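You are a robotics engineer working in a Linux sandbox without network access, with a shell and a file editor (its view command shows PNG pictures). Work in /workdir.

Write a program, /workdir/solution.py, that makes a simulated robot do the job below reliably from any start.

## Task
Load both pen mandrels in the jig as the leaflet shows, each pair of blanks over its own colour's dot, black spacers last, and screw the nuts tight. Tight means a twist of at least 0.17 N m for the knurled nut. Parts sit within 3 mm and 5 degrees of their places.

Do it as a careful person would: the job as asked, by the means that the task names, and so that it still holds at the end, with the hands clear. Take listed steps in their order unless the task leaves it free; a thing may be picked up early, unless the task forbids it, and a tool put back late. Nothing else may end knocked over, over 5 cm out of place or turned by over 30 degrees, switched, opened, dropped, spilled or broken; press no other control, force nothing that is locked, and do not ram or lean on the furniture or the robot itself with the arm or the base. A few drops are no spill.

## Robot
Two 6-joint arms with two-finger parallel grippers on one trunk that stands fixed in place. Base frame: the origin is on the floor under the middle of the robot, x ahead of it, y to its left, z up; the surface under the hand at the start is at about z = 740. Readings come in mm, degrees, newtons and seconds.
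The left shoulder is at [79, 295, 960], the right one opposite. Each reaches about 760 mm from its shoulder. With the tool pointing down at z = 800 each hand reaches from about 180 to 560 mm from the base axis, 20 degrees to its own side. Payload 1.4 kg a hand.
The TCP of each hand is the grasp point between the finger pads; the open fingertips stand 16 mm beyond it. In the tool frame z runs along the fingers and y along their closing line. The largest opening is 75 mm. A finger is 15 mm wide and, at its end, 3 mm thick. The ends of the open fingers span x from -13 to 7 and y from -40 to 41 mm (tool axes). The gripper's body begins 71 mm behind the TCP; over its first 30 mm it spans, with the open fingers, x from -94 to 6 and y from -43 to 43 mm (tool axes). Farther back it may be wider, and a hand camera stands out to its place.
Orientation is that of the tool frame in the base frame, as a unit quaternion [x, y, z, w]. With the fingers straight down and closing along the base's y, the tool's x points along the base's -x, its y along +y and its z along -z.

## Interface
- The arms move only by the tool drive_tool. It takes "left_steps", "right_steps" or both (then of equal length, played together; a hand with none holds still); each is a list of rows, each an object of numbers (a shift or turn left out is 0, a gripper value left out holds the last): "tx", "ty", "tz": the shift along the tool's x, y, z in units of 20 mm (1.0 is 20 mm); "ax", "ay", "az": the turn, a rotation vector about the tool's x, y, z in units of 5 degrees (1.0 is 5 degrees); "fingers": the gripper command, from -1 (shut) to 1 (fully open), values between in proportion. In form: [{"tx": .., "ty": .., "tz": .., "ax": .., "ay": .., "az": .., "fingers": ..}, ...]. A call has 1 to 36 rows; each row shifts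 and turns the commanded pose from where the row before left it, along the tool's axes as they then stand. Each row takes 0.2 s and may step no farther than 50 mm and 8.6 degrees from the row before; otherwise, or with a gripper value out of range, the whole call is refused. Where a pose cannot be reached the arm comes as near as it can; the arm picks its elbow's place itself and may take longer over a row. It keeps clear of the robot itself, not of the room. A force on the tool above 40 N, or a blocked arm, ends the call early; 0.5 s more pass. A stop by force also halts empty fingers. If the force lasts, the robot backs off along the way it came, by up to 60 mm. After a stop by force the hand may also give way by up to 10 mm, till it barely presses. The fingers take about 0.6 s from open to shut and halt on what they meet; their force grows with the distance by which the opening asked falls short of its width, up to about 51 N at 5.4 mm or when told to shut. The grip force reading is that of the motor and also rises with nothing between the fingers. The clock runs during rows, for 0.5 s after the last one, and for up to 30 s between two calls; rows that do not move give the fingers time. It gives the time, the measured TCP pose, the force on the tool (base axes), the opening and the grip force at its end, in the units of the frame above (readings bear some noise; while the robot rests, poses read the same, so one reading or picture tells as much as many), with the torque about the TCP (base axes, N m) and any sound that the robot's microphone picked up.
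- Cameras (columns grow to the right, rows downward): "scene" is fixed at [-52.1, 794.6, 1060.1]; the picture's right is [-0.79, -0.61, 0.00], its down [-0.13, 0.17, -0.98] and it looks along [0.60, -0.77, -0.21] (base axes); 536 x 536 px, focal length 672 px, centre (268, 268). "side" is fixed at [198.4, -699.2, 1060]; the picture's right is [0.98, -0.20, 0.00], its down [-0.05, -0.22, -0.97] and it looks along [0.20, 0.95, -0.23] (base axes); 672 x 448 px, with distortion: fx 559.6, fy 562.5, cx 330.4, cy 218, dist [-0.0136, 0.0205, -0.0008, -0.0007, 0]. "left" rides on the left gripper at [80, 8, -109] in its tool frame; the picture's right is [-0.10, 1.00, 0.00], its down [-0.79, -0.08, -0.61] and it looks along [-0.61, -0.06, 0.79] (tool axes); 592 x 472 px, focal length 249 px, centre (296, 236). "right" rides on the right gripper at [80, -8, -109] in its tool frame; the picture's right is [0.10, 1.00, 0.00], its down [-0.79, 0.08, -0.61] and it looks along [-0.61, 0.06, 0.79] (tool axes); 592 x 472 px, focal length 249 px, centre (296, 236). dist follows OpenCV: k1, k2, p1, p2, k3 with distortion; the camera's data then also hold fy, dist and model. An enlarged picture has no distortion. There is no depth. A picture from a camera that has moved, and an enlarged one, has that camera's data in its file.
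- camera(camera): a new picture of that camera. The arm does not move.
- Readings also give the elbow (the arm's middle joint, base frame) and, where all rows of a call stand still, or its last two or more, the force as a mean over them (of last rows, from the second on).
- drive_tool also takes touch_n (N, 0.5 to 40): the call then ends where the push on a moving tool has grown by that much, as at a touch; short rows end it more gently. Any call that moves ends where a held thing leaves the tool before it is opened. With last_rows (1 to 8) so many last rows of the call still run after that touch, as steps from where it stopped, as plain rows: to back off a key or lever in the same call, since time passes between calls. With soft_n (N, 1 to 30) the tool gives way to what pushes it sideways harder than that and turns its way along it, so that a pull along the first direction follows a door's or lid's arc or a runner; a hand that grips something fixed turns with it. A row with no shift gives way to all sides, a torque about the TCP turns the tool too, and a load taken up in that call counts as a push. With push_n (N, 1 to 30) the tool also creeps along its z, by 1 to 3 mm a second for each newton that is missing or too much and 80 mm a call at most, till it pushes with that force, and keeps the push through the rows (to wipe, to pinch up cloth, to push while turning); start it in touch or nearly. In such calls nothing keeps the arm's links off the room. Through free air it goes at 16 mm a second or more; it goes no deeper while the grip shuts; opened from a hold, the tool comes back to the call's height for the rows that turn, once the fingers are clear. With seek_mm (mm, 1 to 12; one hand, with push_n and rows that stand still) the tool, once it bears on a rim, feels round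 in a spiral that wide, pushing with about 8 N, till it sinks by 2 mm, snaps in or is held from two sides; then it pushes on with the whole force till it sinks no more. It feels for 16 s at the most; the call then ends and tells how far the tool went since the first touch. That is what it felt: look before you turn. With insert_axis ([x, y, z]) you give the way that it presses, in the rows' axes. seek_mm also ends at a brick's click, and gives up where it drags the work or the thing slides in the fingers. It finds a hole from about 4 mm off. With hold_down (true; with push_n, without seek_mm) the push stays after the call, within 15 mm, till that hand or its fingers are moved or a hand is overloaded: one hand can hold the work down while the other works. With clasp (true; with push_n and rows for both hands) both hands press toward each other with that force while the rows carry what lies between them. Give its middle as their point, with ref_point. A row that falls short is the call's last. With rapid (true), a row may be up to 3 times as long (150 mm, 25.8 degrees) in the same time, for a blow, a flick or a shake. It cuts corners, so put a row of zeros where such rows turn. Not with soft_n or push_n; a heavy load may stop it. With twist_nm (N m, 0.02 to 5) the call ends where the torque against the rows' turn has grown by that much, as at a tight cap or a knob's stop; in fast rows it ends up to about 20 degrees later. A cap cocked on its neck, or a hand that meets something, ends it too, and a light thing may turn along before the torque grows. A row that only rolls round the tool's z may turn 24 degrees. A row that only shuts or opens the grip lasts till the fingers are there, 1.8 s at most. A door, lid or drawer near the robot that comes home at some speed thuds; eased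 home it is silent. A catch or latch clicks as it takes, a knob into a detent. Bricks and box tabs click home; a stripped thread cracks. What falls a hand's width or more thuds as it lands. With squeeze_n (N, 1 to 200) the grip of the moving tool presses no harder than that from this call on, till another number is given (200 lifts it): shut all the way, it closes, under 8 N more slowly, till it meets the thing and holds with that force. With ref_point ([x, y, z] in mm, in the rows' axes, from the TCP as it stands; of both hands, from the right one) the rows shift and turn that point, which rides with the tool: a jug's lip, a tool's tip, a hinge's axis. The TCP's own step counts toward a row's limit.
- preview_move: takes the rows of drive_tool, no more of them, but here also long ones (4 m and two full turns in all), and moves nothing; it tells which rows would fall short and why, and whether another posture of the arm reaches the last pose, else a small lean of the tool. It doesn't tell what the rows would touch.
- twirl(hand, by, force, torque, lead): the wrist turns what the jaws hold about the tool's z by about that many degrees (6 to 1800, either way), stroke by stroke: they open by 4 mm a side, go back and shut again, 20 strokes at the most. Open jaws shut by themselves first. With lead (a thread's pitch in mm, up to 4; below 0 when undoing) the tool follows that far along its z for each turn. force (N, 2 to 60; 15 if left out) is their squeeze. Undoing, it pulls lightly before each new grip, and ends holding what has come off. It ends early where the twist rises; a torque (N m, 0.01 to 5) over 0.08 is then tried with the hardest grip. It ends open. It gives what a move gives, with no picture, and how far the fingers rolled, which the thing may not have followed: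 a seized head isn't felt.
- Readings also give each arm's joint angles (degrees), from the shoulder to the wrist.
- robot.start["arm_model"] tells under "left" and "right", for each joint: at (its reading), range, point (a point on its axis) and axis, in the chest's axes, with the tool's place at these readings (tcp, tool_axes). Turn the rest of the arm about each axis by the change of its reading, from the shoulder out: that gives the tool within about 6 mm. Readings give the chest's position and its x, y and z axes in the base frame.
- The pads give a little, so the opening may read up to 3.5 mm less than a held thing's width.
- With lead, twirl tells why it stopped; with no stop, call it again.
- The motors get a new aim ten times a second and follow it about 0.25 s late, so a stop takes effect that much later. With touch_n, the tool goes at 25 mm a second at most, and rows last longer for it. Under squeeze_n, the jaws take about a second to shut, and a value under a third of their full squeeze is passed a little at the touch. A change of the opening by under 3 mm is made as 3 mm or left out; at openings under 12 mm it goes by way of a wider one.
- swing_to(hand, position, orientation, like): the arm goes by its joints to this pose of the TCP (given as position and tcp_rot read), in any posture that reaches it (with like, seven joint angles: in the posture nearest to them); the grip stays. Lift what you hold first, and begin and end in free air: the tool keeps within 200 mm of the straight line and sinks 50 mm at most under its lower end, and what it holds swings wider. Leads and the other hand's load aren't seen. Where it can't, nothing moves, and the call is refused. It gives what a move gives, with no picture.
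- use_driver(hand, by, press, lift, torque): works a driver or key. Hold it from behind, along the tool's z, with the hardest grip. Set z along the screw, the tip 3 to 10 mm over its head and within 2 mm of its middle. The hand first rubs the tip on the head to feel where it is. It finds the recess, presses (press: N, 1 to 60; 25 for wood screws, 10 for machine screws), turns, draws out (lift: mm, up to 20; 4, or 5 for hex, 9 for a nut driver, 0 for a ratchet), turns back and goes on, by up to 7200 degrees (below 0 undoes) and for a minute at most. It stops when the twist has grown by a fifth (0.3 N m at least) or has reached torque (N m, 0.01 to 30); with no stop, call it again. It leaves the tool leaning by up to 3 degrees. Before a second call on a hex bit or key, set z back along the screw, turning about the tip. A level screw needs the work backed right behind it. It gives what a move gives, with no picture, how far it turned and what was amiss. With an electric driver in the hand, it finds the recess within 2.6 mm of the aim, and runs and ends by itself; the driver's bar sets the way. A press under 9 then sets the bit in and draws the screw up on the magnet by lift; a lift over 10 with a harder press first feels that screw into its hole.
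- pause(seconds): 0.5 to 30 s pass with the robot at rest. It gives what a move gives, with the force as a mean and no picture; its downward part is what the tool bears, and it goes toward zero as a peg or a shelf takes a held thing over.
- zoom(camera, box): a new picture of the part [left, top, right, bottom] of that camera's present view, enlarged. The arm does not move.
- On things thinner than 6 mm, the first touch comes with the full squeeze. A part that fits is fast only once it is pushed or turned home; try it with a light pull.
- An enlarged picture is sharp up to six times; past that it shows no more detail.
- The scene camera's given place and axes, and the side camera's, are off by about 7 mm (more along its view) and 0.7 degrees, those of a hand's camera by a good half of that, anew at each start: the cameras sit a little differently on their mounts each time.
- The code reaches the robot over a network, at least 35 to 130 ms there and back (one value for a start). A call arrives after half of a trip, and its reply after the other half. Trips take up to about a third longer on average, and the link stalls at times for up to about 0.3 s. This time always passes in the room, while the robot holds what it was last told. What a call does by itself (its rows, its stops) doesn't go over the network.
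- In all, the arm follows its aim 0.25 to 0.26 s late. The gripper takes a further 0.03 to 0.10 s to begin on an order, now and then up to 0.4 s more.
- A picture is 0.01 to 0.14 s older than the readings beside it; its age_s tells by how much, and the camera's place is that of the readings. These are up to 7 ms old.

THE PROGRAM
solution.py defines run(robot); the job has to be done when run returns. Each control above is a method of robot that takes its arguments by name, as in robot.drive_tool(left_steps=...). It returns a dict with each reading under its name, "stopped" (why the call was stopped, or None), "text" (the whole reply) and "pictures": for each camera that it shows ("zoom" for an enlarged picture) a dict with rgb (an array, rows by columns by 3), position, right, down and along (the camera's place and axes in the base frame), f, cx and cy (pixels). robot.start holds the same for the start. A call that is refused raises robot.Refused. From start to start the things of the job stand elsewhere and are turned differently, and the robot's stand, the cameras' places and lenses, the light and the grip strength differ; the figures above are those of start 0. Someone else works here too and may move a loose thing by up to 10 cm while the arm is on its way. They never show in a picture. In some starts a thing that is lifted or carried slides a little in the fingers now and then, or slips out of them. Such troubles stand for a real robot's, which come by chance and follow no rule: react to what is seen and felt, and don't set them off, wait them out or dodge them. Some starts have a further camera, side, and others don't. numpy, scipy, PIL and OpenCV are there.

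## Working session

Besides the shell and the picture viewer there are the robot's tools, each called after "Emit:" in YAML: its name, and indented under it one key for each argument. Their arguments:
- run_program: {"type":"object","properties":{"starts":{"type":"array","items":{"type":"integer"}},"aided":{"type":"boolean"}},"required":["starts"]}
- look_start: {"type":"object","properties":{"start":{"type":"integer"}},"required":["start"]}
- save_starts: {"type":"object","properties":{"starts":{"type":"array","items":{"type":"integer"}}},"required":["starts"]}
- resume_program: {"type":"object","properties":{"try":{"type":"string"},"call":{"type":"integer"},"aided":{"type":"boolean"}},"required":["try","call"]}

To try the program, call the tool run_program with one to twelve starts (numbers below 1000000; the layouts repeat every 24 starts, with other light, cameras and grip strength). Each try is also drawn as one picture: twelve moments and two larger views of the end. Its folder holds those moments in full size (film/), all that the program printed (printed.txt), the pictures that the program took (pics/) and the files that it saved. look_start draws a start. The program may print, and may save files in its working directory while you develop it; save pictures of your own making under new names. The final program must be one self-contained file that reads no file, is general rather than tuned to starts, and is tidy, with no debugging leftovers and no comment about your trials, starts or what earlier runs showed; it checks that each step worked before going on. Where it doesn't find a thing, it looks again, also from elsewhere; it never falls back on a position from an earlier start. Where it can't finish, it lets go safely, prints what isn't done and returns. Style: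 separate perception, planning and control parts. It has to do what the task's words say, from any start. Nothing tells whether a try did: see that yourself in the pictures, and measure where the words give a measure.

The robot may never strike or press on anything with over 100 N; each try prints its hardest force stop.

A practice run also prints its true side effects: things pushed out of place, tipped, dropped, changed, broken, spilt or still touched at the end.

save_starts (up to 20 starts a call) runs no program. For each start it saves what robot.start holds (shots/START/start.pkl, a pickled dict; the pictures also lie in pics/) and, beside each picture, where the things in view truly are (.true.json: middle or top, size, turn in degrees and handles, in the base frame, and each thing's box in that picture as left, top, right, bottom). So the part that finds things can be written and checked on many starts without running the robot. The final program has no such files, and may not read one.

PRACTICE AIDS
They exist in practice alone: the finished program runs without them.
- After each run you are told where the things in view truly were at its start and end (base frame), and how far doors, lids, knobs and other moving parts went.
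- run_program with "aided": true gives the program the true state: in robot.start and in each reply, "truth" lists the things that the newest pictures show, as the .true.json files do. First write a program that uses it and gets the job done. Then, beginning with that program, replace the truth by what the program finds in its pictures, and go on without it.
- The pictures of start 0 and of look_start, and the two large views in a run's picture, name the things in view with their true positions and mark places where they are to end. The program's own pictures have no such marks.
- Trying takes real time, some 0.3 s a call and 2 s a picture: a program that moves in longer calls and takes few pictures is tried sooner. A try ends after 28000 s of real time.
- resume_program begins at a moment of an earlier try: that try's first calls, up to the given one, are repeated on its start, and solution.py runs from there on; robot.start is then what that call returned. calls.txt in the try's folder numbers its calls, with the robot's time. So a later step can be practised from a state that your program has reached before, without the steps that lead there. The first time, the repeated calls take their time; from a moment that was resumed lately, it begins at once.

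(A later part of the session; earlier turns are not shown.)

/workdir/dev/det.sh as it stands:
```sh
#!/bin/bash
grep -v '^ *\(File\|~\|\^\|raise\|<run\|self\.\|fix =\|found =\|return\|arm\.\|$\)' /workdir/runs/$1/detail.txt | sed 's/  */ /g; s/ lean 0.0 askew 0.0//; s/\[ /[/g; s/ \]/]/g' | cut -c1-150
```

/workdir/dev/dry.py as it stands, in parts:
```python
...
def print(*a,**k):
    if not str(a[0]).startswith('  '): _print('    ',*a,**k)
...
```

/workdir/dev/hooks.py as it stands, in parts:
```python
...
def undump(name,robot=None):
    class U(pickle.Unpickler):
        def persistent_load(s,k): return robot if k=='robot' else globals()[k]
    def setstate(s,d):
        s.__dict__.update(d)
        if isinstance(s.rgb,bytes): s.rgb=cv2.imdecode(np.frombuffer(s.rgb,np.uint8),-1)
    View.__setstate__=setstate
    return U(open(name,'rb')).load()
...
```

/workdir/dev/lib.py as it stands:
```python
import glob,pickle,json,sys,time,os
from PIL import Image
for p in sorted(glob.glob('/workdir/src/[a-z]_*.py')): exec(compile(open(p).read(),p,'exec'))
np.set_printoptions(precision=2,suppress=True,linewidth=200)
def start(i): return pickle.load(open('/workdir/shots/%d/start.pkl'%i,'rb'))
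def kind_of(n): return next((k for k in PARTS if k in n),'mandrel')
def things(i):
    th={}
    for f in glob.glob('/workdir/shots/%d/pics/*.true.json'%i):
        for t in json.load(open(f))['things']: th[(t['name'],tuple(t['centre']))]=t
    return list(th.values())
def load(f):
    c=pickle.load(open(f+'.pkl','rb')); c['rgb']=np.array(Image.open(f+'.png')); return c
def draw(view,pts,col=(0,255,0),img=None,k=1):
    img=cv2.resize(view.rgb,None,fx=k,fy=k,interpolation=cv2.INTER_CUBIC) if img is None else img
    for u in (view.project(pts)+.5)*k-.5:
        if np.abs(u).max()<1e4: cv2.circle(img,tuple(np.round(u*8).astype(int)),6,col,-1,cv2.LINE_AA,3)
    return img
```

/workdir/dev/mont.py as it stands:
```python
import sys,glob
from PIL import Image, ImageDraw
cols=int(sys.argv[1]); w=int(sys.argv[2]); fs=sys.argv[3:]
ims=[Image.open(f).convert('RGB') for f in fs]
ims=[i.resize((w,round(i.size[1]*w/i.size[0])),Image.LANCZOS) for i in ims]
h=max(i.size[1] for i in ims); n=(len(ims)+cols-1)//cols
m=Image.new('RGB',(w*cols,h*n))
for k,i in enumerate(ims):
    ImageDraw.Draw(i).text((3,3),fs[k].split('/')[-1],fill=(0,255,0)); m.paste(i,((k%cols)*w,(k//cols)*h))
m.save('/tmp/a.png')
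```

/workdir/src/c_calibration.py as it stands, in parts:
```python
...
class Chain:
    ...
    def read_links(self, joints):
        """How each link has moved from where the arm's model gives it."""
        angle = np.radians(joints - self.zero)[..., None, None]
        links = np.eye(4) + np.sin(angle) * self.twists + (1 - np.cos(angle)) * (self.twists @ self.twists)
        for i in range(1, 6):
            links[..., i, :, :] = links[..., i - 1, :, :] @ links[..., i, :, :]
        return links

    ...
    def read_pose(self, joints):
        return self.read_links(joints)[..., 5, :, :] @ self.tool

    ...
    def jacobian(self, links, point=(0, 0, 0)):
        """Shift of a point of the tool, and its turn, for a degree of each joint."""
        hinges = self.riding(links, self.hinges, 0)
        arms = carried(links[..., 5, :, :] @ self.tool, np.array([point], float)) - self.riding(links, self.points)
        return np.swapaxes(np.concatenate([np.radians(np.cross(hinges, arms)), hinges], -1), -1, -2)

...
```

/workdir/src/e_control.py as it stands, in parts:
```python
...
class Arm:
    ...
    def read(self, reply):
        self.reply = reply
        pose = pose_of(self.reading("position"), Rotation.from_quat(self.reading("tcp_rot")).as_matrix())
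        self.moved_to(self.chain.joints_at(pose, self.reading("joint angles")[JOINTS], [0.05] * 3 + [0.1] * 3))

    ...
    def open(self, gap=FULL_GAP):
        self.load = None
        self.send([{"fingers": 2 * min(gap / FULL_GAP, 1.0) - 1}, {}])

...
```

```bash
cd /workdir; python3 dev/mont.py 5 380 runs/036_start6/see_00{6,7}.jpg runs/036_start8/see_00{1,2,3}.jpg runs/036_start4/see_0{68,69,70}.jpg runs/036_start4/setback1.png runs/036_start14/see_0{33,34,35}.jpg runs/036_start14/see_{172,173,175}.jpg runs/036_start14/setback7.png runs/036_start14/end.png; dev/det.sh 036_start12 | head -22;  dev/det.sh 036_start14 | tail -40 | cut -c1-130; python3 - <<'E'
import pickle
s=pickle.load(open('/workdir/shots/0/start.pkl','rb'))
for j in s['arm_model']['left']['joints'] if 'joints' in s['arm_model']['left'] else s['arm_model']['left'].items(): print(j)
E
```

```text
 > mandrel [429. 309.] l tilt 62 az 20.0 320.0 cost 5.3 yellow call 71 see 0 t 169
 load [1.6 0.4 0.2] [-0.1 0.4 -0.] 0.81
 load [1.2 -0.9 -0.3] [-0.1 -0.2 0.] 0.85
 > mandrel [495. 308.] l tilt 62 az 20.0 320.0 cost 5.3 purple call 102 see 7 t 230
 load [1.2 0.5 -0.2] [-0.1 0.6 -0.] 0.86
 load [0.6 -0.7 -0.2] [-0. 0. 0.] 0.81
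 > steel [525. -148.] r tilt 45 az 20.0 40.0 cost 4.9 yellow call 136 see 14 t 298
 pick [0.19 0.57 0.75]
 load [-0.1 -0. -0.7] [0. 0. 0.] 0.62
 load [0.2 0.2 -0.] [0. 0. 0.] 0.67
 engage -0.4 [0.26 -0.21 -9.08] [4.6 -0.8 -0.4]
 apart 0.7
 lowered 108 of 166 [-0.6 1.6 -0.7]
 seated 0.64 [-1.73 -0.32 0.59] yaw 20
 > steel [235. 179.] r tilt 45 az 80.0 50.0 cost 5.3 purple call 168 see 24 t 357
 pick [-0.53 0.35 -0.62]
 load [0.2 1.1 0.4] [0.1 0.1 0.] 0.60
 load [0.2 -0.1 -0.] [0. 0. 0.] 0.60
 engage -0.4 [-0.77 0.06 -5.42] [0.5 0.1 -0.1 -0.1 0.1]
 apart 1.2
 lowered 112 of 166 [0.3 0.6 0.3]
 seated 0.61 [-0.93 0.65 0.7] yaw -30
 > steel [391. 62.] l tilt 45 az 280.0 0.0 cost 5.8 purple call 1603 see 205 t 2904
 !13 take take take_part look call 1610 see 206 gap [24.5, 37.2]
Setback: the steel is not seen where it should be.
 review 6 [('spacer', array([369., -19.])), ('nut', array([424., 18.])), ('spacer', array([433., 241.])), ('nut', array([345., -20
 > steel [392. 61.] r tilt 45 az 350.0 30.0 cost 6.0 yellow call 1634 see 206 t 2971
 !14 take take take_part look call 1639 see 207 gap [36.6, 25.4]
Setback: the steel is not seen where it should be.
 review 14 [('nut', array([424., 18.])), ('spacer', array([370., -20.])), ('spacer', array([435., 240.])), ('nut', array([345., -2
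 > steel [391. 61.] l tilt 45 az 20.0 0.0 cost 6.1 purple call 1691 see 207 t 3095
 !15 take take take_part look call 1696 see 208 gap [25.1, 37.2]
Setback: the steel is not seen where it should be.
 review 6 [('nut', array([424., 18.])), ('spacer', array([434., 240.])), ('spacer', array([370., -20.])), ('nut', array([346., -20
 > steel [391. 61.] l tilt 45 az 50.0 0.0 cost 6.3 purple call 1719 see 208 t 3155
 !16 take take take_part look call 1726 see 209 gap [25.4, 37.2]
Setback: the steel is not seen where it should be.
 review 6 [('nut', array([424., 17.])), ('spacer', array([370., -20.])), ('spacer', array([434., 240.])), ('nut', array([345., -20
 > steel [391. 62.] r tilt 45 az 320.0 30.0 cost 6.9 yellow call 1749 see 209 t 3220
 !17 take take take_part look call 1754 see 210 gap [37.2, 25.4]
Setback: the steel is not seen where it should be.
 review 10 [('nut', array([424., 18.])), ('spacer', array([370., -19.])), ('spacer', array([434., 241.])), ('nut', array([345., -2
 > steel [605. -26.] r tilt 45 az 80.0 30.0 cost 8.1 yellow call 1792 see 210 t 3310
 !18 take take take_part settle follow glide glide drive send call 1803 see 211 gap [37.2, 25.4]
Setback: the right arm was stopped: stopped in row 4 (right hand): the arm was blocked (hand on something outside); the commanded 
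 review 14 [('nut', array([424., 17.])), ('spacer', array([370., -20.])), ('spacer', array([434., 240.])), ('nut', array([345., -2
 > steel [392. 61.] r tilt 45 az 50.0 30.0 cost 8.1 yellow call 1855 see 211 t 3437
 !19 take take take_part look call 1862 see 212 gap [37.2, 25.4]
Setback: the steel is not seen where it should be.
 review 10 [('spacer', array([369., -20.])), ('nut', array([424., 18.])), ('spacer', array([434., 240.])), ('nut', array([345., -2
 > steel [392. 60.] l tilt 45 az 310.0 0.0 cost 8.3 purple call 1900 see 212 t 3538
 pick [-1.5 0.27 -2.77]
 !20 take take take_part close_on call 1931 see 216 gap [0.0, 37.5]
Setback: the fingers did not close on the steel as they should.
 review 14 [('nut', array([424., 18.])), ('spacer', array([369., -20.])), ('spacer', array([434., 240.])), ('nut', array([345., -2
 > steel [391. 62.] r tilt 45 az 20.0 30.0 cost 8.4 yellow call 1983 see 216 t 3695
 !21 take take take_part look call 1987 see 217 gap [12.1, 24.5]
Setback: the steel is not seen where it should be.
The job is not done: there were too many setbacks.
The purple side still lacks: steel, spacer, nut.
The yellow side still lacks: steel, spacer, nut.
calls 1994 t 3721 real 1544 [5, 5] [False, False]
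('at', [13.67, 9.73, 0.0, 93.74, 76.31, 90.24, 13.02])
('range', [[-148.0, 173.0], [-88.0, 118.0], [0.0, 0.0], [2.0, 175.0], [-88.0, 88.0], [2.0, 178.0], [-118.0, 118.0]])
('point', [[60.0, 300.0, -40.9], [79.4, 295.2, 0.0], [79.4, 295.2, 0.0], [122.8, 284.7, 260.2], [367.9, 225.1, 261.5], [406.5, 215.7, 187.6], [368.3, 225.2, 152.2]])
('axis', [[0.0, 0.0, -1.0], [0.2363, 0.9717, 0.0], [0.0, 0.0, 0.0], [0.2363, 0.9717, 0.0], [0.2363, 0.9717, 0.0], [0.9717, -0.2363, 0.0038], [-0.0046, -0.0031, 1.0]])
('slides', [False, False, False, False, False, False, False])
('tcp', [324.9, 226.1, 21.0])
('tool_axes', [[-0.9999, 0.0113, -0.0046], [0.0113, 0.9999, 0.0032], [0.0046, 0.0031, -1.0]])
```

View /tmp/a.png

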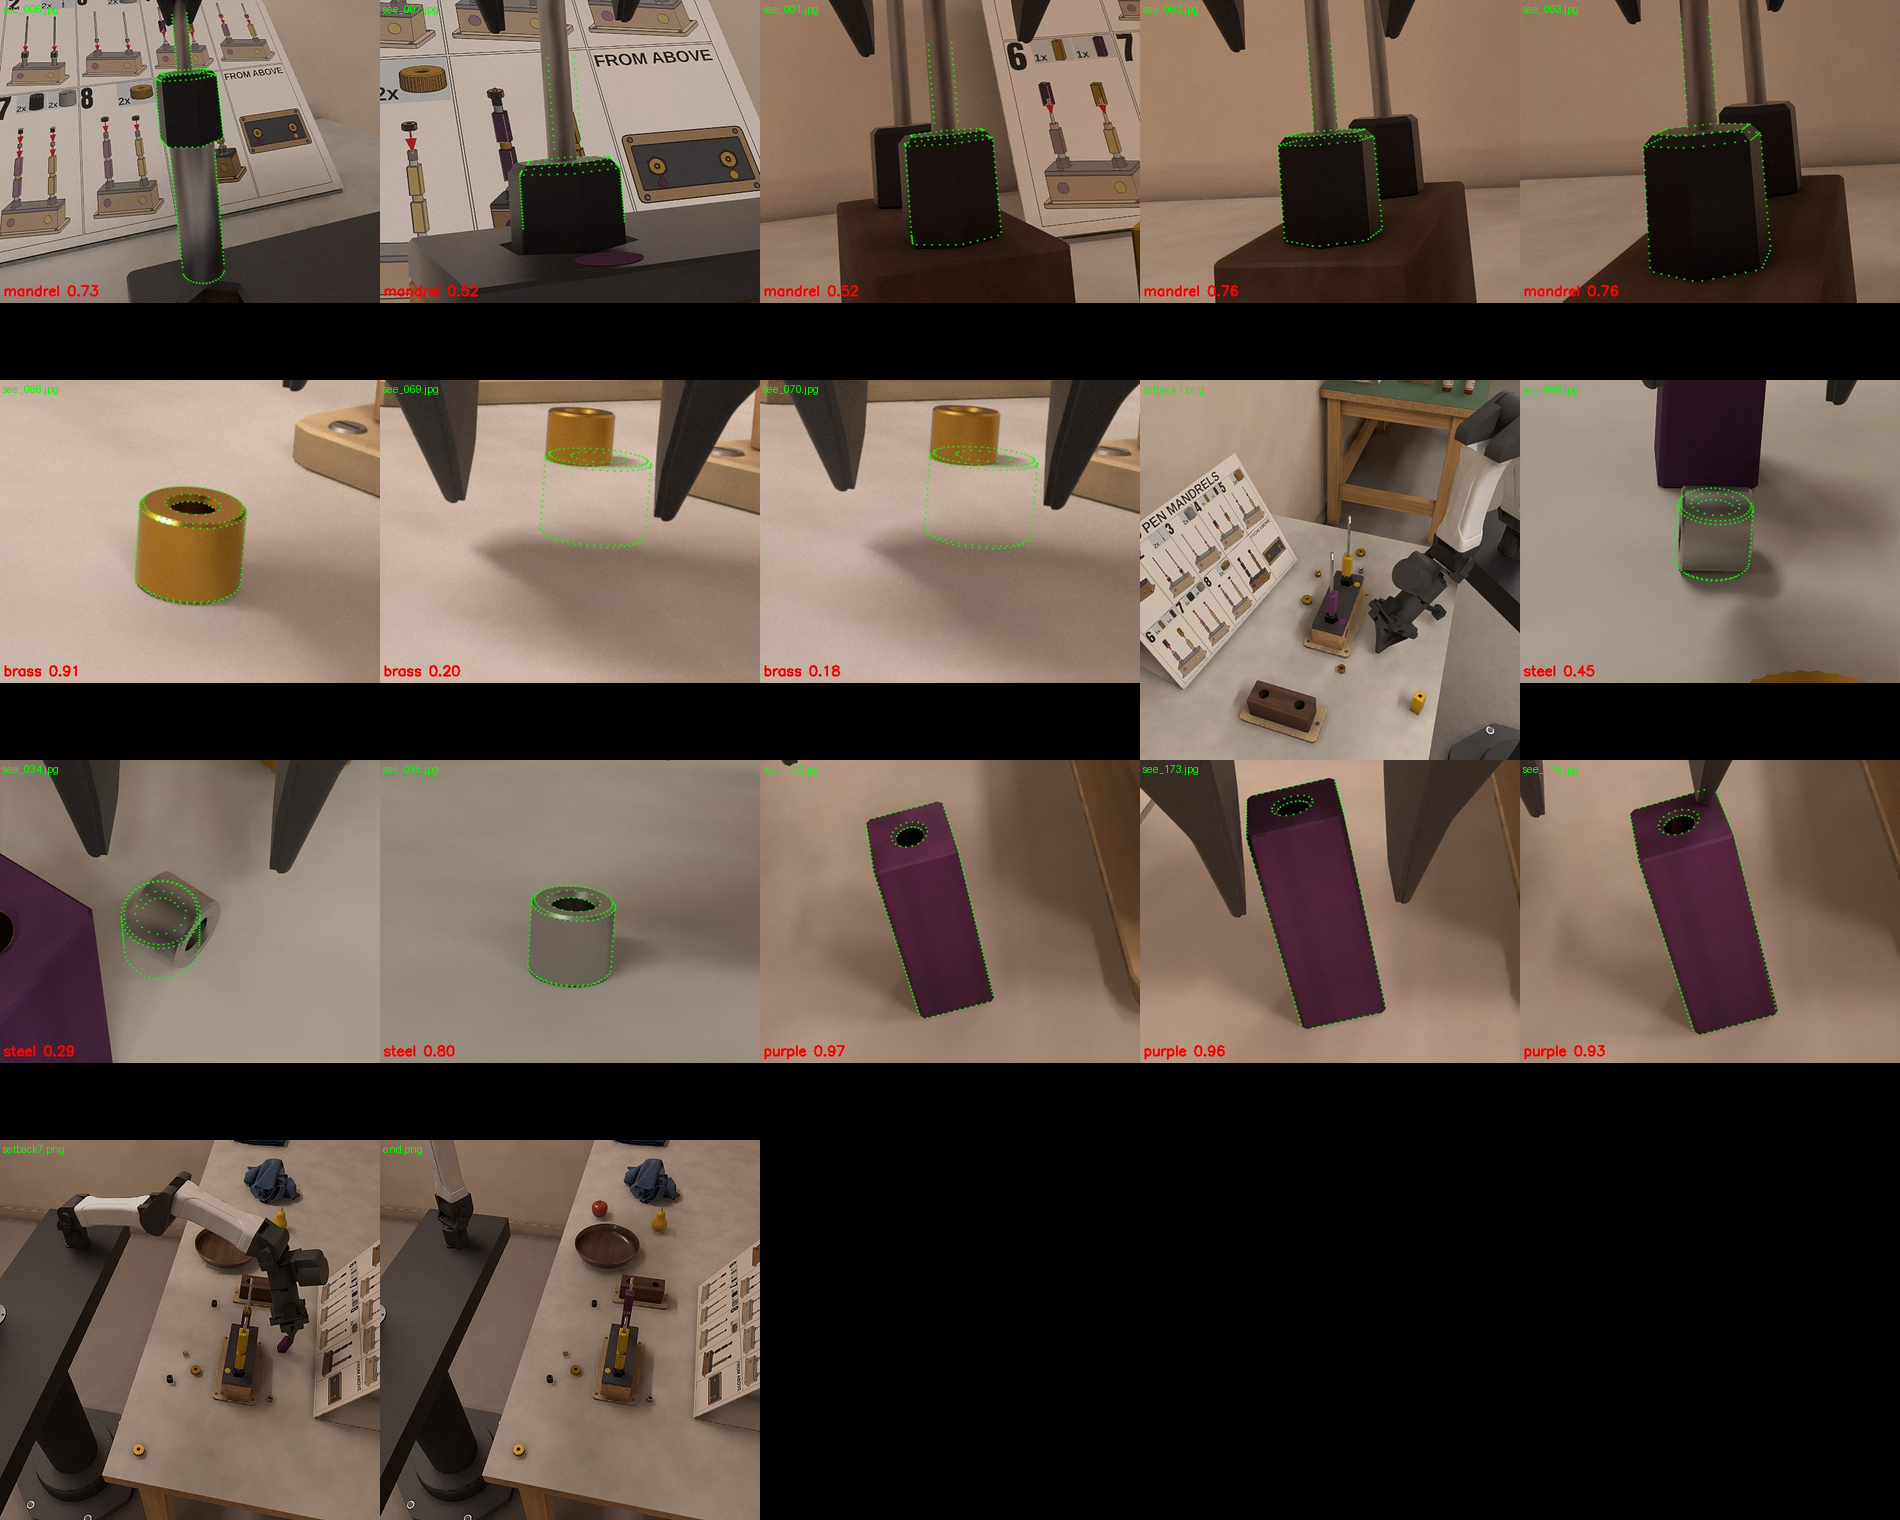

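```bash
cd /workdir; awk '$1>=76 && $1<=102' runs/036_start9/readings.txt | cut -c1-150; echo; awk '$1>=1133 && $1<=1211' runs/036_start14/readings.txt | cut -c1-90 | awk 'NR<8||NR%6==0'; sed -n 1,100p src/c_calibration.py
```

```text
76 178.1 drive l n34  p[437.7 214.  862.4] F[-2.  1.  1.] T[0.06 0.03 0.01] gap 29.6 g 0  
78 180.8 drive l n9  p[482.7 198.4 865.9] F[-2.  1.  1.] T[-0.04 -0.05  0.03] gap 29.6 g 0  
80 182.4 drive l n4 {'rapid': True} p[482.5 197.1 866.5] F[-0. -0.  0.] T[-0.02 -0.01 -0.01] gap 29.6 g 0  
81 183.7 drive l n4 {'rapid': True} p[482.9 198.9 866.2] F[ 0. -0. -0.] T[-0.01 -0.01  0.02] gap 29.6 g 0  
82 184.9 drive l n2 {'squeeze_n': 200} p[482.9 199.  866.3] F[ 1.  0. -0.] T[-0.05  0.01  0.01] gap 5.4 g 52  
83 187.6 drive l n11  p[487.7 197.7 943.4] F[ 1.  0. -4.] T[-0.07 -0.24 -0.01] gap 4.4 g 52  
97 195.7 drive l n9  p[498.5 191.  939.7] F[-7.  3.  7.] T[-0.09  0.26  0.06] gap 4.4 g 52  
98 197.0 drive l n2  p[498.9 191.3 941.3] F[-1.  0.  0.] T[-0.02  0.02 -0.02] gap 16.5 g 0  
99 197.8 swing l n0  p[498.9 191.4 941.3] F[ 1.  0. -0.] T[ 0.02  0.01 -0.01] gap 16.5 g 0  
101 199.2 drive l n2  p[499.  191.6 941.3] F[0. 0. 1.] T[ 0.01 -0.01  0.01] gap 28.6 g 0  
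102 201.6 drive l n9  p[458.  209.7 962.7] F[ 2. -2. -1.] T[-0.01 -0.04  0.02] gap 28.6 g 0  

1134 2004.3 swing r n0  p[487.9   3.5 947.4] F[ 2.  2. -0.] T[0.01 0.03 0.01] gap 32.9 g 0
1135 2012.2 drive r n36  p[ 220.  -560.6 1066.6] F[ 2. -1.  2.] T[-0.03 -0.03 -0.02] gap 3
1136 2013.1 drive r n2  p[ 219.8 -560.3 1066.1] F[ 2. -1.  2.] T[-0.02  0.   -0.01] gap 32
1137 2014.3 drive l n2  p[ 202.8  560.2 1062.3] F[0. 1. 1.] T[ 0.   -0.01 -0.03] gap 31.3 
1138 2015.0 swing l n0  p[ 202.5  560.2 1062.2] F[0. 0. 0.] T[ 0.03 -0.02  0.01] gap 31.3 
1139 2023.0 drive l n36  p[628.4 241.  877.9] F[-5.  1. -1.] T[0.   0.06 0.04] gap 31.3 g 
1140 2025.4 drive l n9  p[636.8 119.1 836. ] F[-0.  1.  2.] T[0.03 0.05 0.02] gap 31.3 g 0
1146 2032.5 drive l n4 {'rapid': True} p[634.4 124.1 826.1] F[ 0. -0. -0.] T[-0.01 -0.05  
1152 2040.7 drive l n4 {'rapid': True} p[630.2 123.8 818.2] F[ 3. -1.  0.] T[ 0.03 -0.02 -
1158 2050.2 drive l n7  p[633.7 121.9 791.6] F[ 4. -1. -1.] T[ 0.02 -0.01 -0.02] gap 31.3 
1165 2059.2 drive l n5  p[644.8 118.9 815.9] F[ 2. -1. 11.] T[-0.03  0.25 -0.02] gap 31.3 
1171 2068.6 drive l n5  p[644.8 120.2 816.4] F[-6.  2.  4.] T[0.   0.07 0.01] gap 31.3 g 0
1178 2078.2 drive l n5  p[645.  116.1 816.1] F[ 3. -1. 11.] T[-0.05  0.28  0.02] gap 31.3 
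1184 2088.1 drive l n5  p[643.9 117.9 815.7] F[-5.  2.  7.] T[-0.06  0.08  0.  ] gap 31.3 
1190 2097.6 drive l n5  p[644.2 117.5 816. ] F[-4.  1.  6.] T[-0.01  0.1  -0.03] gap 31.3 
1197 2107.3 drive l n5  p[644.5 116.7 816.1] F[ 2. -0. 12.] T[ 0.01  0.23 -0.01] gap 31.3 
1203 2117.0 drive l n5  p[644.4 117.1 816. ] F[-2.  0.  7.] T[-0.02  0.1   0.01] gap 31.3 
1209 2127.1 drive l n6  p[644.9 117.  816.1] F[1. 0. 7.] T[-0.02  0.16 -0.03] gap 31.3 g 0

# ======================================================================================
# Calibration: where the arms truly are, from what their cameras see
# ======================================================================================

JOINTS = [0, 1, 3, 4, 5, 6]
LINK_MASSES = np.array([0.0, 1.3, 1.0, 0.4, 0.4, 0.7])
TURN_WEIGHT = np.array([1, 1, 1, 3.5, 3.5, 3.5])        # weighs mm against degrees
FINGERTIP = np.array([5.0, 39.0, 14.0])                 # as the camera sees it, in the open hand

# An arm's errors: joint offsets, sag per N m, gear play, the pose of its foot and of its camera.
OFFSET, SAG, PLAY, FOOT, MOUNT = (slice(6 * k, 6 * k + 6) for k in range(5))
USUAL_ERRORS = np.array([0, 0, 0, 0, 0, 0,
                         0, 0.04, 0, 0.28, 0.6, 0,
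                         -0.15, -0.04, 0, -0.03, -0.07, -0.05,
                         0, 0, 0, 0, -0.8, 0,
                         0, 0, 0, 0, 0, 0])
ERROR_SPREAD = np.array([0.8, 0.8, 1, 3, 2.5, 3.5,
                         0.001, 0.03, 0.12, 0.3, 0.5, 0.1,
                         0.02, 0.03, 0.03, 0.04, 0.04, 0.04,
                         3, 3, 5, 0.4, 0.6, 0.3,
                         3.5, 3.5, 3.5, 0.3, 0.3, 0.3])


class Chain:
    """An arm's kinematics, as its motors read it and as it truly stands."""

    def __init__(self, start, side):
        model = start["arm_model"][side]
        chest = pose_of(start["chest position"], np.transpose(start["chest axes"]))
        self.zero, limits, points, hinges = (np.array(model[key], float)[JOINTS]
                                             for key in ("at", "range", "point", "axis"))
        self.limits = limits + [4, -4]
        self.limits[2, 0] = 24                           # keeps the elbow bent
        self.points, self.hinges = carried(chest, points), unit(hinges @ chest[:3, :3].T)
        self.tool = chest @ pose_of(model["tcp"], turned(turn_of(np.transpose(model["tool_axes"]))))
        self.lens = View(start["pictures"][side])
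        self.read_mount = np.linalg.inv(self.tool) @ self.lens.pose
        self.twists = np.zeros((6, 4, 4))
        self.twists[:, :3, :3] = np.cross(np.eye(3), self.hinges[:, None])
        self.twists[:, :3, 3] = np.cross(self.points, self.hinges)
        p = self.points
        self.mass_points = np.array([p[0], (p[1] + p[2]) / 2, (p[2] + p[3]) / 2, p[4], p[5],
                                     carried(self.tool, np.array([[-35.0, 0, -100]]))[0]])
        self.errors = USUAL_ERRORS.copy()

    def read_links(self, joints):
        """How each link has moved from where the arm's model gives it."""
        angle = np.radians(joints - self.zero)[..., None, None]
        links = np.eye(4) + np.sin(angle) * self.twists + (1 - np.cos(angle)) * (self.twists @ self.twists)
        for i in range(1, 6):
            links[..., i, :, :] = links[..., i - 1, :, :] @ links[..., i, :, :]
        return links

    @staticmethod
    def riding(links, points, weight=1.0):
        """One point on each link, or with weight 0 one direction."""
        return (links[..., :3, :3] @ points[..., None])[..., 0] + weight * links[..., :3, 3]

    def loads(self, joints):
        """The torque of the arm's weight on each joint."""
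        links = self.read_links(joints)
        outward = np.triu(np.ones((6, 6))) * LINK_MASSES
        moments = (outward @ self.riding(links, self.mass_points)
                   - outward.sum(1)[:, None] * self.riding(links, self.points))
        return (np.cross(moments, -9.81e-3 * UP) * self.riding(links, self.hinges, 0)).sum(-1)

    def links(self, joints, play=0.0, errors=None):
        errors = self.errors if errors is None else errors
        true = joints + errors[..., OFFSET] + errors[..., SAG] * self.loads(joints) + errors[..., PLAY] * play
        lean = turned(errors[..., FOOT][..., 3:])
        foot = pose_of(errors[..., FOOT][..., :3] + self.points[0] - lean @ self.points[0], lean)
        return foot[..., None, :, :] @ self.read_links(true)

    def read_pose(self, joints):
        return self.read_links(joints)[..., 5, :, :] @ self.tool

    def pose(self, joints, play=0.0, errors=None):
        return self.links(joints, play, errors)[..., 5, :, :] @ self.tool

    def mount(self, errors=None):
        shift, turn = np.split((self.errors if errors is None else errors)[..., MOUNT], 2, -1)
        return self.read_mount @ pose_of(shift, turned(turn))

    def jacobian(self, links, point=(0, 0, 0)):
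        """Shift of a point of the tool, and its turn, for a degree of each joint."""
        hinges = self.riding(links, self.hinges, 0)
        arms = carried(links[..., 5, :, :] @ self.tool, np.array([point], float)) - self.riding(links, self.points)
        return np.swapaxes(np.concatenate([np.radians(np.cross(hinges, arms)), hinges], -1), -1, -2)

    def solve(self, goals, near=None, rounds=14):
        """Joint readings that put the true tool at the goals, and which of them get there."""
        joints = np.zeros(goals.shape[:-2] + (6,)) + (self.guess(goals) if near is None else near)
        for _ in range(rounds):
            links = self.links(joints)
            miss = difference(goals, links[..., 5, :, :] @ self.tool) * TURN_WEIGHT
            if np.abs(miss).max() < 0.01:
                break
            slope = self.jacobian(links) * TURN_WEIGHT[:, None]
            across = np.swapaxes(slope, -1, -2)
```

```bash
cd /workdir; awk '$1>=1140 && $1<=1168' runs/036_start14/readings.txt | cut -c1-110; cat > /tmp/t.py <<'E'
exec(open('/workdir/dev/lib.py').read()); _l=locate; exec(open('/workdir/dev/hooks.py').read())
L=undump('/workdir/runs/036_start14/log.pkl')
J=undump('/workdir/runs/036_start14/job.pkl'); ch=J.arms[0].chain
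k=[i for i,l in enumerate(L) if l[1]=='left' and np.linalg.norm(ch.read_pose(l[5])[:3,3]-[633.7,121.9,791.6])<1.5]
print(k)
for l in L[k[0]-8:k[0]+9]:
    if l[0]=='tap': print('tap',l[3],'got',l[5]-l[2],'at',l[5].round(1))
    else: print('glide',len(l[3]),l[3][-1]-l[2],'got',l[5]-l[2],'at',l[5].round(1))
E
python3 /tmp/t.py; sed -n 100,125p src/c_calibration.py
```

```text
1140 2025.4 drive l n9  p[636.8 119.1 836. ] F[-0.  1.  2.] T[0.03 0.05 0.02] gap 31.3 g 0  
1142 2027.0 drive l n4 {'rapid': True} p[634.1 123.2 828.5] F[-3.  0.  0.] T[ 0.01 -0.03  0.04] gap 31.3 g 0  
1143 2028.4 drive l n4 {'rapid': True} p[638.2 121.6 830.9] F[-1.  1.  0.] T[ 0.02 -0.04  0.01] gap 31.3 g 0  
1144 2029.7 drive l n4 {'rapid': True} p[627.9 124.1 815.7] F[-3. -0. -1.] T[ 0.   -0.02  0.02] gap 31.3 g 0  
1145 2031.1 drive l n4 {'rapid': True} p[627.3 124.9 815.4] F[ 5. -1.  0.] T[-0.02  0.03 -0.02] gap 31.3 g 0  
1146 2032.5 drive l n4 {'rapid': True} p[634.4 124.1 826.1] F[ 0. -0. -0.] T[-0.01 -0.05  0.03] gap 31.3 g 0  
1147 2033.8 drive l n4 {'rapid': True} p[636.5 123.7 833.6] F[-4.  1.  0.] T[-0.03 -0.05  0.01] gap 31.3 g 0  
1148 2035.2 drive l n4 {'rapid': True} p[638.5 119.8 840.6] F[-2.  0.  0.] T[-0.04 -0.04  0.01] gap 31.3 g 0  
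1149 2036.6 drive l n4 {'rapid': True} p[629.6 123.6 825.5] F[ 4. -2.  0.] T[-0.01  0.07 -0.02] gap 31.3 g 0  
1150 2038.0 drive l n4 {'rapid': True} p[631.1 123.7 820.5] F[ 3. -1.  0.] T[ 0.   -0.01  0.04] gap 31.3 g 0  
1151 2039.3 drive l n4 {'rapid': True} p[628.4 125.7 822.5] F[ 5. -2.  0.] T[0.   0.01 0.03] gap 31.3 g 0  
1152 2040.7 drive l n4 {'rapid': True} p[630.2 123.8 818.2] F[ 3. -1.  0.] T[ 0.03 -0.02 -0.01] gap 31.3 g 0  
1153 2042.1 drive l n4 {'rapid': True} p[633.9 123.6 821.3] F[ 1. -1. -0.] T[0.01 0.04 0.04] gap 31.3 g 0  
1154 2043.5 drive l n4 {'rapid': True} p[642.7 121.  841.4] F[ 1. -0.  0.] T[-0.01 -0.03 -0.02] gap 31.3 g 0  
1155 2044.8 drive l n4 {'rapid': True} p[641.5 120.5 825.5] F[-4.  1. -1.] T[-0.02 -0.04  0.01] gap 31.3 g 0  
1156 2046.2 drive l n4 {'rapid': True} p[643.7 119.7 838.9] F[-5.  1.  0.] T[-0.01 -0.01  0.01] gap 31.3 g 0  
1157 2048.2 drive l n7  p[632.7 122.  819.6] F[ 5. -2. -1.] T[ 0.02  0.01 -0.02] gap 31.3 g 0  
1158 2050.2 drive l n7  p[633.7 121.9 791.6] F[ 4. -1. -1.] T[ 0.02 -0.01 -0.02] gap 31.3 g 0  
1160 2051.7 drive l n4 {'rapid': True} p[640.2 119.3 809. ] F[-3.  1.  0.] T[ 0.06 -0.04 -0.01] gap 31.3 g 0  
1161 2053.1 drive l n4 {'rapid': True} p[627.  121.8 789.5] F[ 1. -0.  1.] T[-0.01  0.05 -0.01] gap 31.3 g 0  
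1162 2054.4 drive l n4 {'rapid': True} p[643.1 117.3 817.7] F[-5.  1.  1.] T[-0.04 -0.03  0.01] gap 31.3 g 0  
1163 2056.0 drive l n5  p[644.7 120.4 815.8] F[-4.  1.  7.] T[-0.07  0.14 -0.01] gap 31.3 g 0  
1164 2057.6 drive l n5  p[644.6 118.9 815.8] F[0. 0. 9.] T[-0.08  0.17  0.  ] gap 31.3 g 0  
1165 2059.2 drive l n5  p[644.8 118.9 815.9] F[ 2. -1. 11.] T[-0.03  0.25 -0.02] gap 31.3 g 0  
1166 2060.7 drive l n5  p[644.3 118.1 815.7] F[-2.  0.  7.] T[-0.02  0.13 -0.02] gap 31.3 g 0  
1167 2062.3 drive l n5  p[644.4 119.8 815.7] F[-4.  0.  6.] T[-0.02  0.11  0.01] gap 31.3 g 0  
1168 2063.9 drive l n5  p[644.2 118.2 816.5] F[-3.  1.  4.] T[-0.02  0.05  0.02] gap 31.3 g 0  
[654]
tap [ 0.    0.23 -0.46 -0.6   0.    0.  ] got [-0.04  0.25  0.72 -1.21  0.04 -0.01] at [ 16.4  69.   35.2  52.6  74.1 -64.1]
tap [ 0.   -0.24 -0.41 -0.34 -0.    0.  ] got [-0.11 -2.16  3.87 -1.89  0.01  0.  ] at [ 16.3  66.8  39.1  50.7  74.1 -64.1]
tap [ 0.17  0.   -0.6  -0.6   0.    0.  ] got [ 0.1   0.04  1.1  -1.75 -0.08  0.03] at [ 16.4  66.8  40.2  48.9  74.  -64.1]
tap [ 0.07 -0.36 -0.55 -0.27  0.    0.  ] got [-0.05 -0.06 -0.29 -0.54  0.11 -0.02] at [ 16.4  66.8  39.9  48.4  74.2 -64.1]
tap [ 0.13 -0.2  -0.18  0.18  0.    0.53] got [-0.03 -0.24 -3.25  1.11 -0.07  0.3 ] at [ 16.4  66.5  36.6  49.5  74.1 -63.8]
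tap [ 0.    0.6   0.6   0.6  -0.29  0.48] got [ 0.02  4.27 -5.55  3.26 -0.17  0.26] at [ 16.4  70.8  31.1  52.8  73.9 -63.6]
tap [ 0.   -0.34  0.6   0.6  -0.    0.  ] got [ 0.01  0.67 -4.19  2.94 -0.   -0.03] at [ 16.4  71.5  26.9  55.7  73.9 -63.6]
glide 5 [ 0.24 -0.97  4.2  -0.96  0.63  0.52] got [ 0.26 -0.02  3.42 -0.47  0.67  0.5 ] at [ 16.7  71.5  30.3  55.2  74.6 -63.1]
glide 5 [ 0.   -0.92  7.45 -7.7  -0.03  0.05] got [-0.01  0.04  6.4  -6.84  0.03  0.11] at [ 16.6  71.5  36.7  48.4  74.6 -63. ]
tap [ 0.   -0.37 -0.4  -0.35 -0.33 -0.  ] got [-0.11 -1.41 -0.18 -0.9  -0.37 -0.04] at [ 16.5  69.5  37.5  47.2  74.1 -63. ]
tap [-0.    0.6   0.41  0.14  0.19 -0.  ] got [ 0.13  0.44  2.52  0.25 -0.02 -0.03] at [ 16.7  70.   40.   47.4  74.1 -63. ]
tap [-0.   -0.38 -0.6  -0.6   0.58 -0.  ] got [ 0.08 -0.77 -3.53  0.16  0.39  0.11] at [ 16.8  69.2  36.5  47.6  74.4 -62.9]
glide 3 [-0.16  1.8  -0.06  0.83  0.08 -0.2 ] got [-0.29  0.57 -0.73  0.29  0.07 -0.27] at [ 16.5  69.8  35.8  47.9  74.5 -63.2]
glide 3 [0.14 1.24 0.66 0.54 0.02 0.07] got [ 0.13 -0.1   0.25 -0.28 -0.01 -0.  ] at [ 16.6  69.7  36.   47.6  74.5 -63.2]
glide 3 [0.   1.34 0.41 0.83 0.03 0.07] got [-0.01 -0.08  0.17 -0.19 -0.01  0.06] at [ 16.6  69.6  36.2  47.4  74.5 -63.1]
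glide 3 [0.02 1.42 0.23 1.01 0.04 0.01] got [ 0.09 -0.12  0.28 -0.15  0.04  0.03] at [ 16.7  69.5  36.5  47.2  74.5 -63.1]
glide 3 [-0.08  1.54 -0.04  1.17  0.01 -0.02] got [-0.16 -0.26  0.52 -0.27 -0.01 -0.08] at [ 16.5  69.2  37.   47.   74.5 -63.2]
            across = np.swapaxes(slope, -1, -2)
            step = np.linalg.solve(across @ slope + 0.01 * np.eye(6), across @ miss[..., None])[..., 0]
            step /= np.maximum(1, np.abs(step).max(-1, keepdims=True) / 25)
            joints = np.clip(joints + step, *self.limits.T)
        return joints, np.abs(miss).max(-1) < 0.2

    def guess(self, goals):
        wrists = carried(goals, np.array([[-43.0, 0, -165]]))[..., 0, :]
        swing = wrap(bearing(wrists - self.points[0]) - bearing(self.points[3] - self.points[0]))
        joints = np.zeros(swing.shape + (6,)) + [0, 25, 95, 20, 90, 0]
        joints[..., 0] = self.zero[0] + swing * self.hinges[0, 2]
        return joints

    def joints_at(self, pose, joints, trust):
        """Joint readings, made finer by a read pose whose six figures are good to trust."""
        slope = self.jacobian(self.read_links(joints)) / np.c_[trust]
        miss = difference(pose, self.read_pose(joints)) / trust
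        return joints + np.linalg.solve(slope.T @ slope + np.eye(6) / 0.1 ** 2, slope.T @ miss)


@dataclass(eq=False)
class Shot:
    """A wide view from a hand, with the parts found in it as (kind, pixel, score, yaw)."""
    chain: Chain
    joints: np.ndarray
    play: np.ndarray
```

```bash
cd /workdir; cat > dev/ev_tap.py <<'E'
import sys
exec(open('/workdir/dev/lib.py').read()); _l=locate; exec(open('/workdir/dev/hooks.py').read())
R=[]
for d in sorted(sum([glob.glob('/workdir/runs/%s_start*'%r) for r in sys.argv[1:]],[])):
    try: L=undump(d+'/log.pkl'); J=undump(d+'/job.pkl')
    except Exception as e: print(d,e); continue
    ch={a.side:a.chain for a in J.arms}
    for l in L:
        if l[0]=='tap':
            c=ch[l[1]]; S=c.jacobian(c.read_links(l[2]))[:3]; got=l[5]-l[2]
            R.append((l[2][2],l[2][3],np.linalg.norm(S@l[3]),np.linalg.norm(S@(got-l[3])),np.abs(got-l[3]).max(),l[4].max(),np.abs(l[3][1:3]).max()))
R=np.array(R); print(len(R))
for lo,hi in zip((0,35,45,55,65,80,100,120,135),(35,45,55,65,80,100,120,135,180)):
    r=R[(R[:,0]>=lo)&(R[:,0]<hi)]
    if len(r): print(lo,hi,len(r),'want',np.median(r[:,2]).round(1),'err mm',np.percentile(r[:,3],[50,90,99,100]),'deg',np.percentile(r[:,4],[50,90,99,100]))
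b=R[R[:,3]>7]; print(b[np.argsort(b[:,0])][::2])
E
python3 dev/ev_tap.py 035 036
```

```text
2974
0 35 49 want 4.0 err mm [ 5.32 18.24 27.44 32.5 ] deg [1.14 3.3  7.56 8.59]
35 45 165 want 2.9 err mm [ 2.74  9.57 22.08 30.24] deg [0.49 1.61 4.11 6.15]
45 55 220 want 2.1 err mm [ 1.5   3.87  8.09 21.4 ] deg [0.27 0.75 1.9  3.3 ]
55 65 288 want 1.6 err mm [1.24 2.58 6.77 8.92] deg [0.2  0.53 1.21 1.9 ]
65 80 825 want 1.5 err mm [1.03 2.54 6.2  9.13] deg [0.19 0.42 1.13 1.77]
80 100 666 want 1.4 err mm [0.92 2.26 4.49 6.8 ] deg [0.16 0.33 0.68 0.94]
100 120 248 want 1.6 err mm [1.06 2.25 3.64 5.44] deg [0.18 0.37 0.63 0.75]
120 135 206 want 2.3 err mm [ 1.74  7.29 11.17 11.58] deg [0.24 0.63 0.81 1.08]
135 180 307 want 2.3 err mm [ 1.63  6.   10.08 10.83] deg [0.27 0.66 1.03 1.27]
[[ 24.31  45.23   3.76  18.11   1.68   1.04   0.29]
 [ 28.77  29.23  13.52  11.37   2.76   0.84   0.6 ]
 [ 29.73  48.93  10.89  15.83   3.17   0.96   0.6 ]
 [ 30.01  49.16   7.2   13.63   0.95   0.91   0.6 ]
 [ 31.07  52.75   4.05  15.91   4.79   1.1    0.6 ]
 [ 31.49  28.37   3.94  21.96   2.77   0.72   0.33]
 [ 31.77  46.84   2.97   7.02   0.75   0.89   0.21]
 [ 32.96  53.14  10.7    7.58   0.97   0.94   0.6 ]
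 [ 33.23  28.34   8.28   7.44   2.83   0.76   0.45]
 [ 34.98  25.7    9.62  20.93   5.48   0.81   0.52]
 [ 35.18  51.99   7.85  15.25   2.42   0.96   0.6 ]
 [ 35.23  25.03  10.82   7.14   1.21   0.76   0.47]
 [ 35.6   44.38   5.33  18.23   2.58   0.92   0.5 ]
 [ 36.04  24.84   2.35  10.17   1.17   0.81   0.12]
 [ 36.63  49.49  12.61   7.8    6.15   1.1    0.6 ]
 [ 36.73  27.11   5.42  15.06   1.14   0.74   0.31]
 [ 37.68  48.07   7.94  10.94   1.04   1.1    0.4 ]
 [ 38.01  23.92   1.27   7.86   1.2    0.98   0.17]
 [ 39.09  25.98  12.23   8.36   1.7    0.74   0.6 ]
 [ 39.66  71.67   3.47   8.01   1.31   1.05   0.36]
 [ 40.02  47.42  10.28  22.7    2.93   1.1    0.6 ]
 [ 40.21  33.01   7.62  10.82   1.13   0.69   0.35]
 [ 40.58  33.28   3.7    7.27   1.71   0.94   0.17]
 [ 40.7   23.4    8.34  18.1    2.55   0.8    0.46]
 [ 41.23  33.04   0.94   7.26   0.96   0.71   0.06]
 [ 43.29  31.59   5.52   7.75   0.69   0.9    0.32]
 [ 43.62  36.22   5.91   7.95   1.48   0.87   0.5 ]
 [ 48.58  29.78   4.76   9.07   1.94   0.98   0.25]
 [ 56.82  17.29   4.17   8.44   1.16   0.99   0.14]
 [ 64.59  36.12   7.89   8.92   1.14   0.96   0.48]
 [ 68.89  42.38   3.32   7.92   1.56   0.97   0.35]
 [ 76.14  35.63   3.32   9.13   1.21   1.04   0.21]
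 [121.72  -9.27  10.69   9.63   0.68   1.05   0.6 ]
 [124.86 -25.31  10.74  10.59   0.66   1.1    0.53]
 [124.88 -25.42  10.8   10.97   0.81   1.1    0.54]
 [124.89 -25.3   10.96  10.89   0.64   1.1    0.6 ]
 [124.94 -25.72  10.8   11.07   0.63   1.1    0.6 ]
 [124.95 -25.36  11.06  11.58   0.63   1.     0.6 ]
 [124.99 -25.63  11.12  11.     0.6    1.1    0.55]
 [125.01 -25.63  11.06  11.14   0.66   1.1    0.55]
 [125.65 -26.24   7.41   7.47   0.59   1.1    0.59]
 [125.66 -26.23   7.37   7.18   0.61   1.1    0.59]
 [125.69 -26.33   7.37   7.32   0.59   1.1    0.59]
 [125.7  -26.31   7.3    7.53   0.58   1.1    0.58]
 [125.72 -26.2    7.62   7.23   0.7    1.1    0.53]
 [125.76 -26.28   7.36   7.11   0.72   1.1    0.52]
 [152.83  26.53   4.49   8.08   0.61   0.91   0.51]
 [154.02  17.09   4.23   7.45   0.78   0.82   0.6 ]
 [154.29 -37.47   2.68   8.97   0.76   0.8    0.13]
 [155.18 -37.01   2.58   7.13   0.53   0.6    0.2 ]
 [157.57 -39.91   8.82  10.53   1.18   0.6    0.57]
 [158.17 -47.9    4.28   7.11   0.5    1.1    0.25]
 [158.55 -39.7    8.09  10.08   0.76   0.6    0.6 ]
 [159.79 -46.71   8.15   7.95   0.68   0.89   0.46]
 [160.58 -46.57   2.9    8.63   0.55   1.1    0.15]
 [160.72 -45.8    8.39   8.65   0.57   0.98   0.54]]
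```

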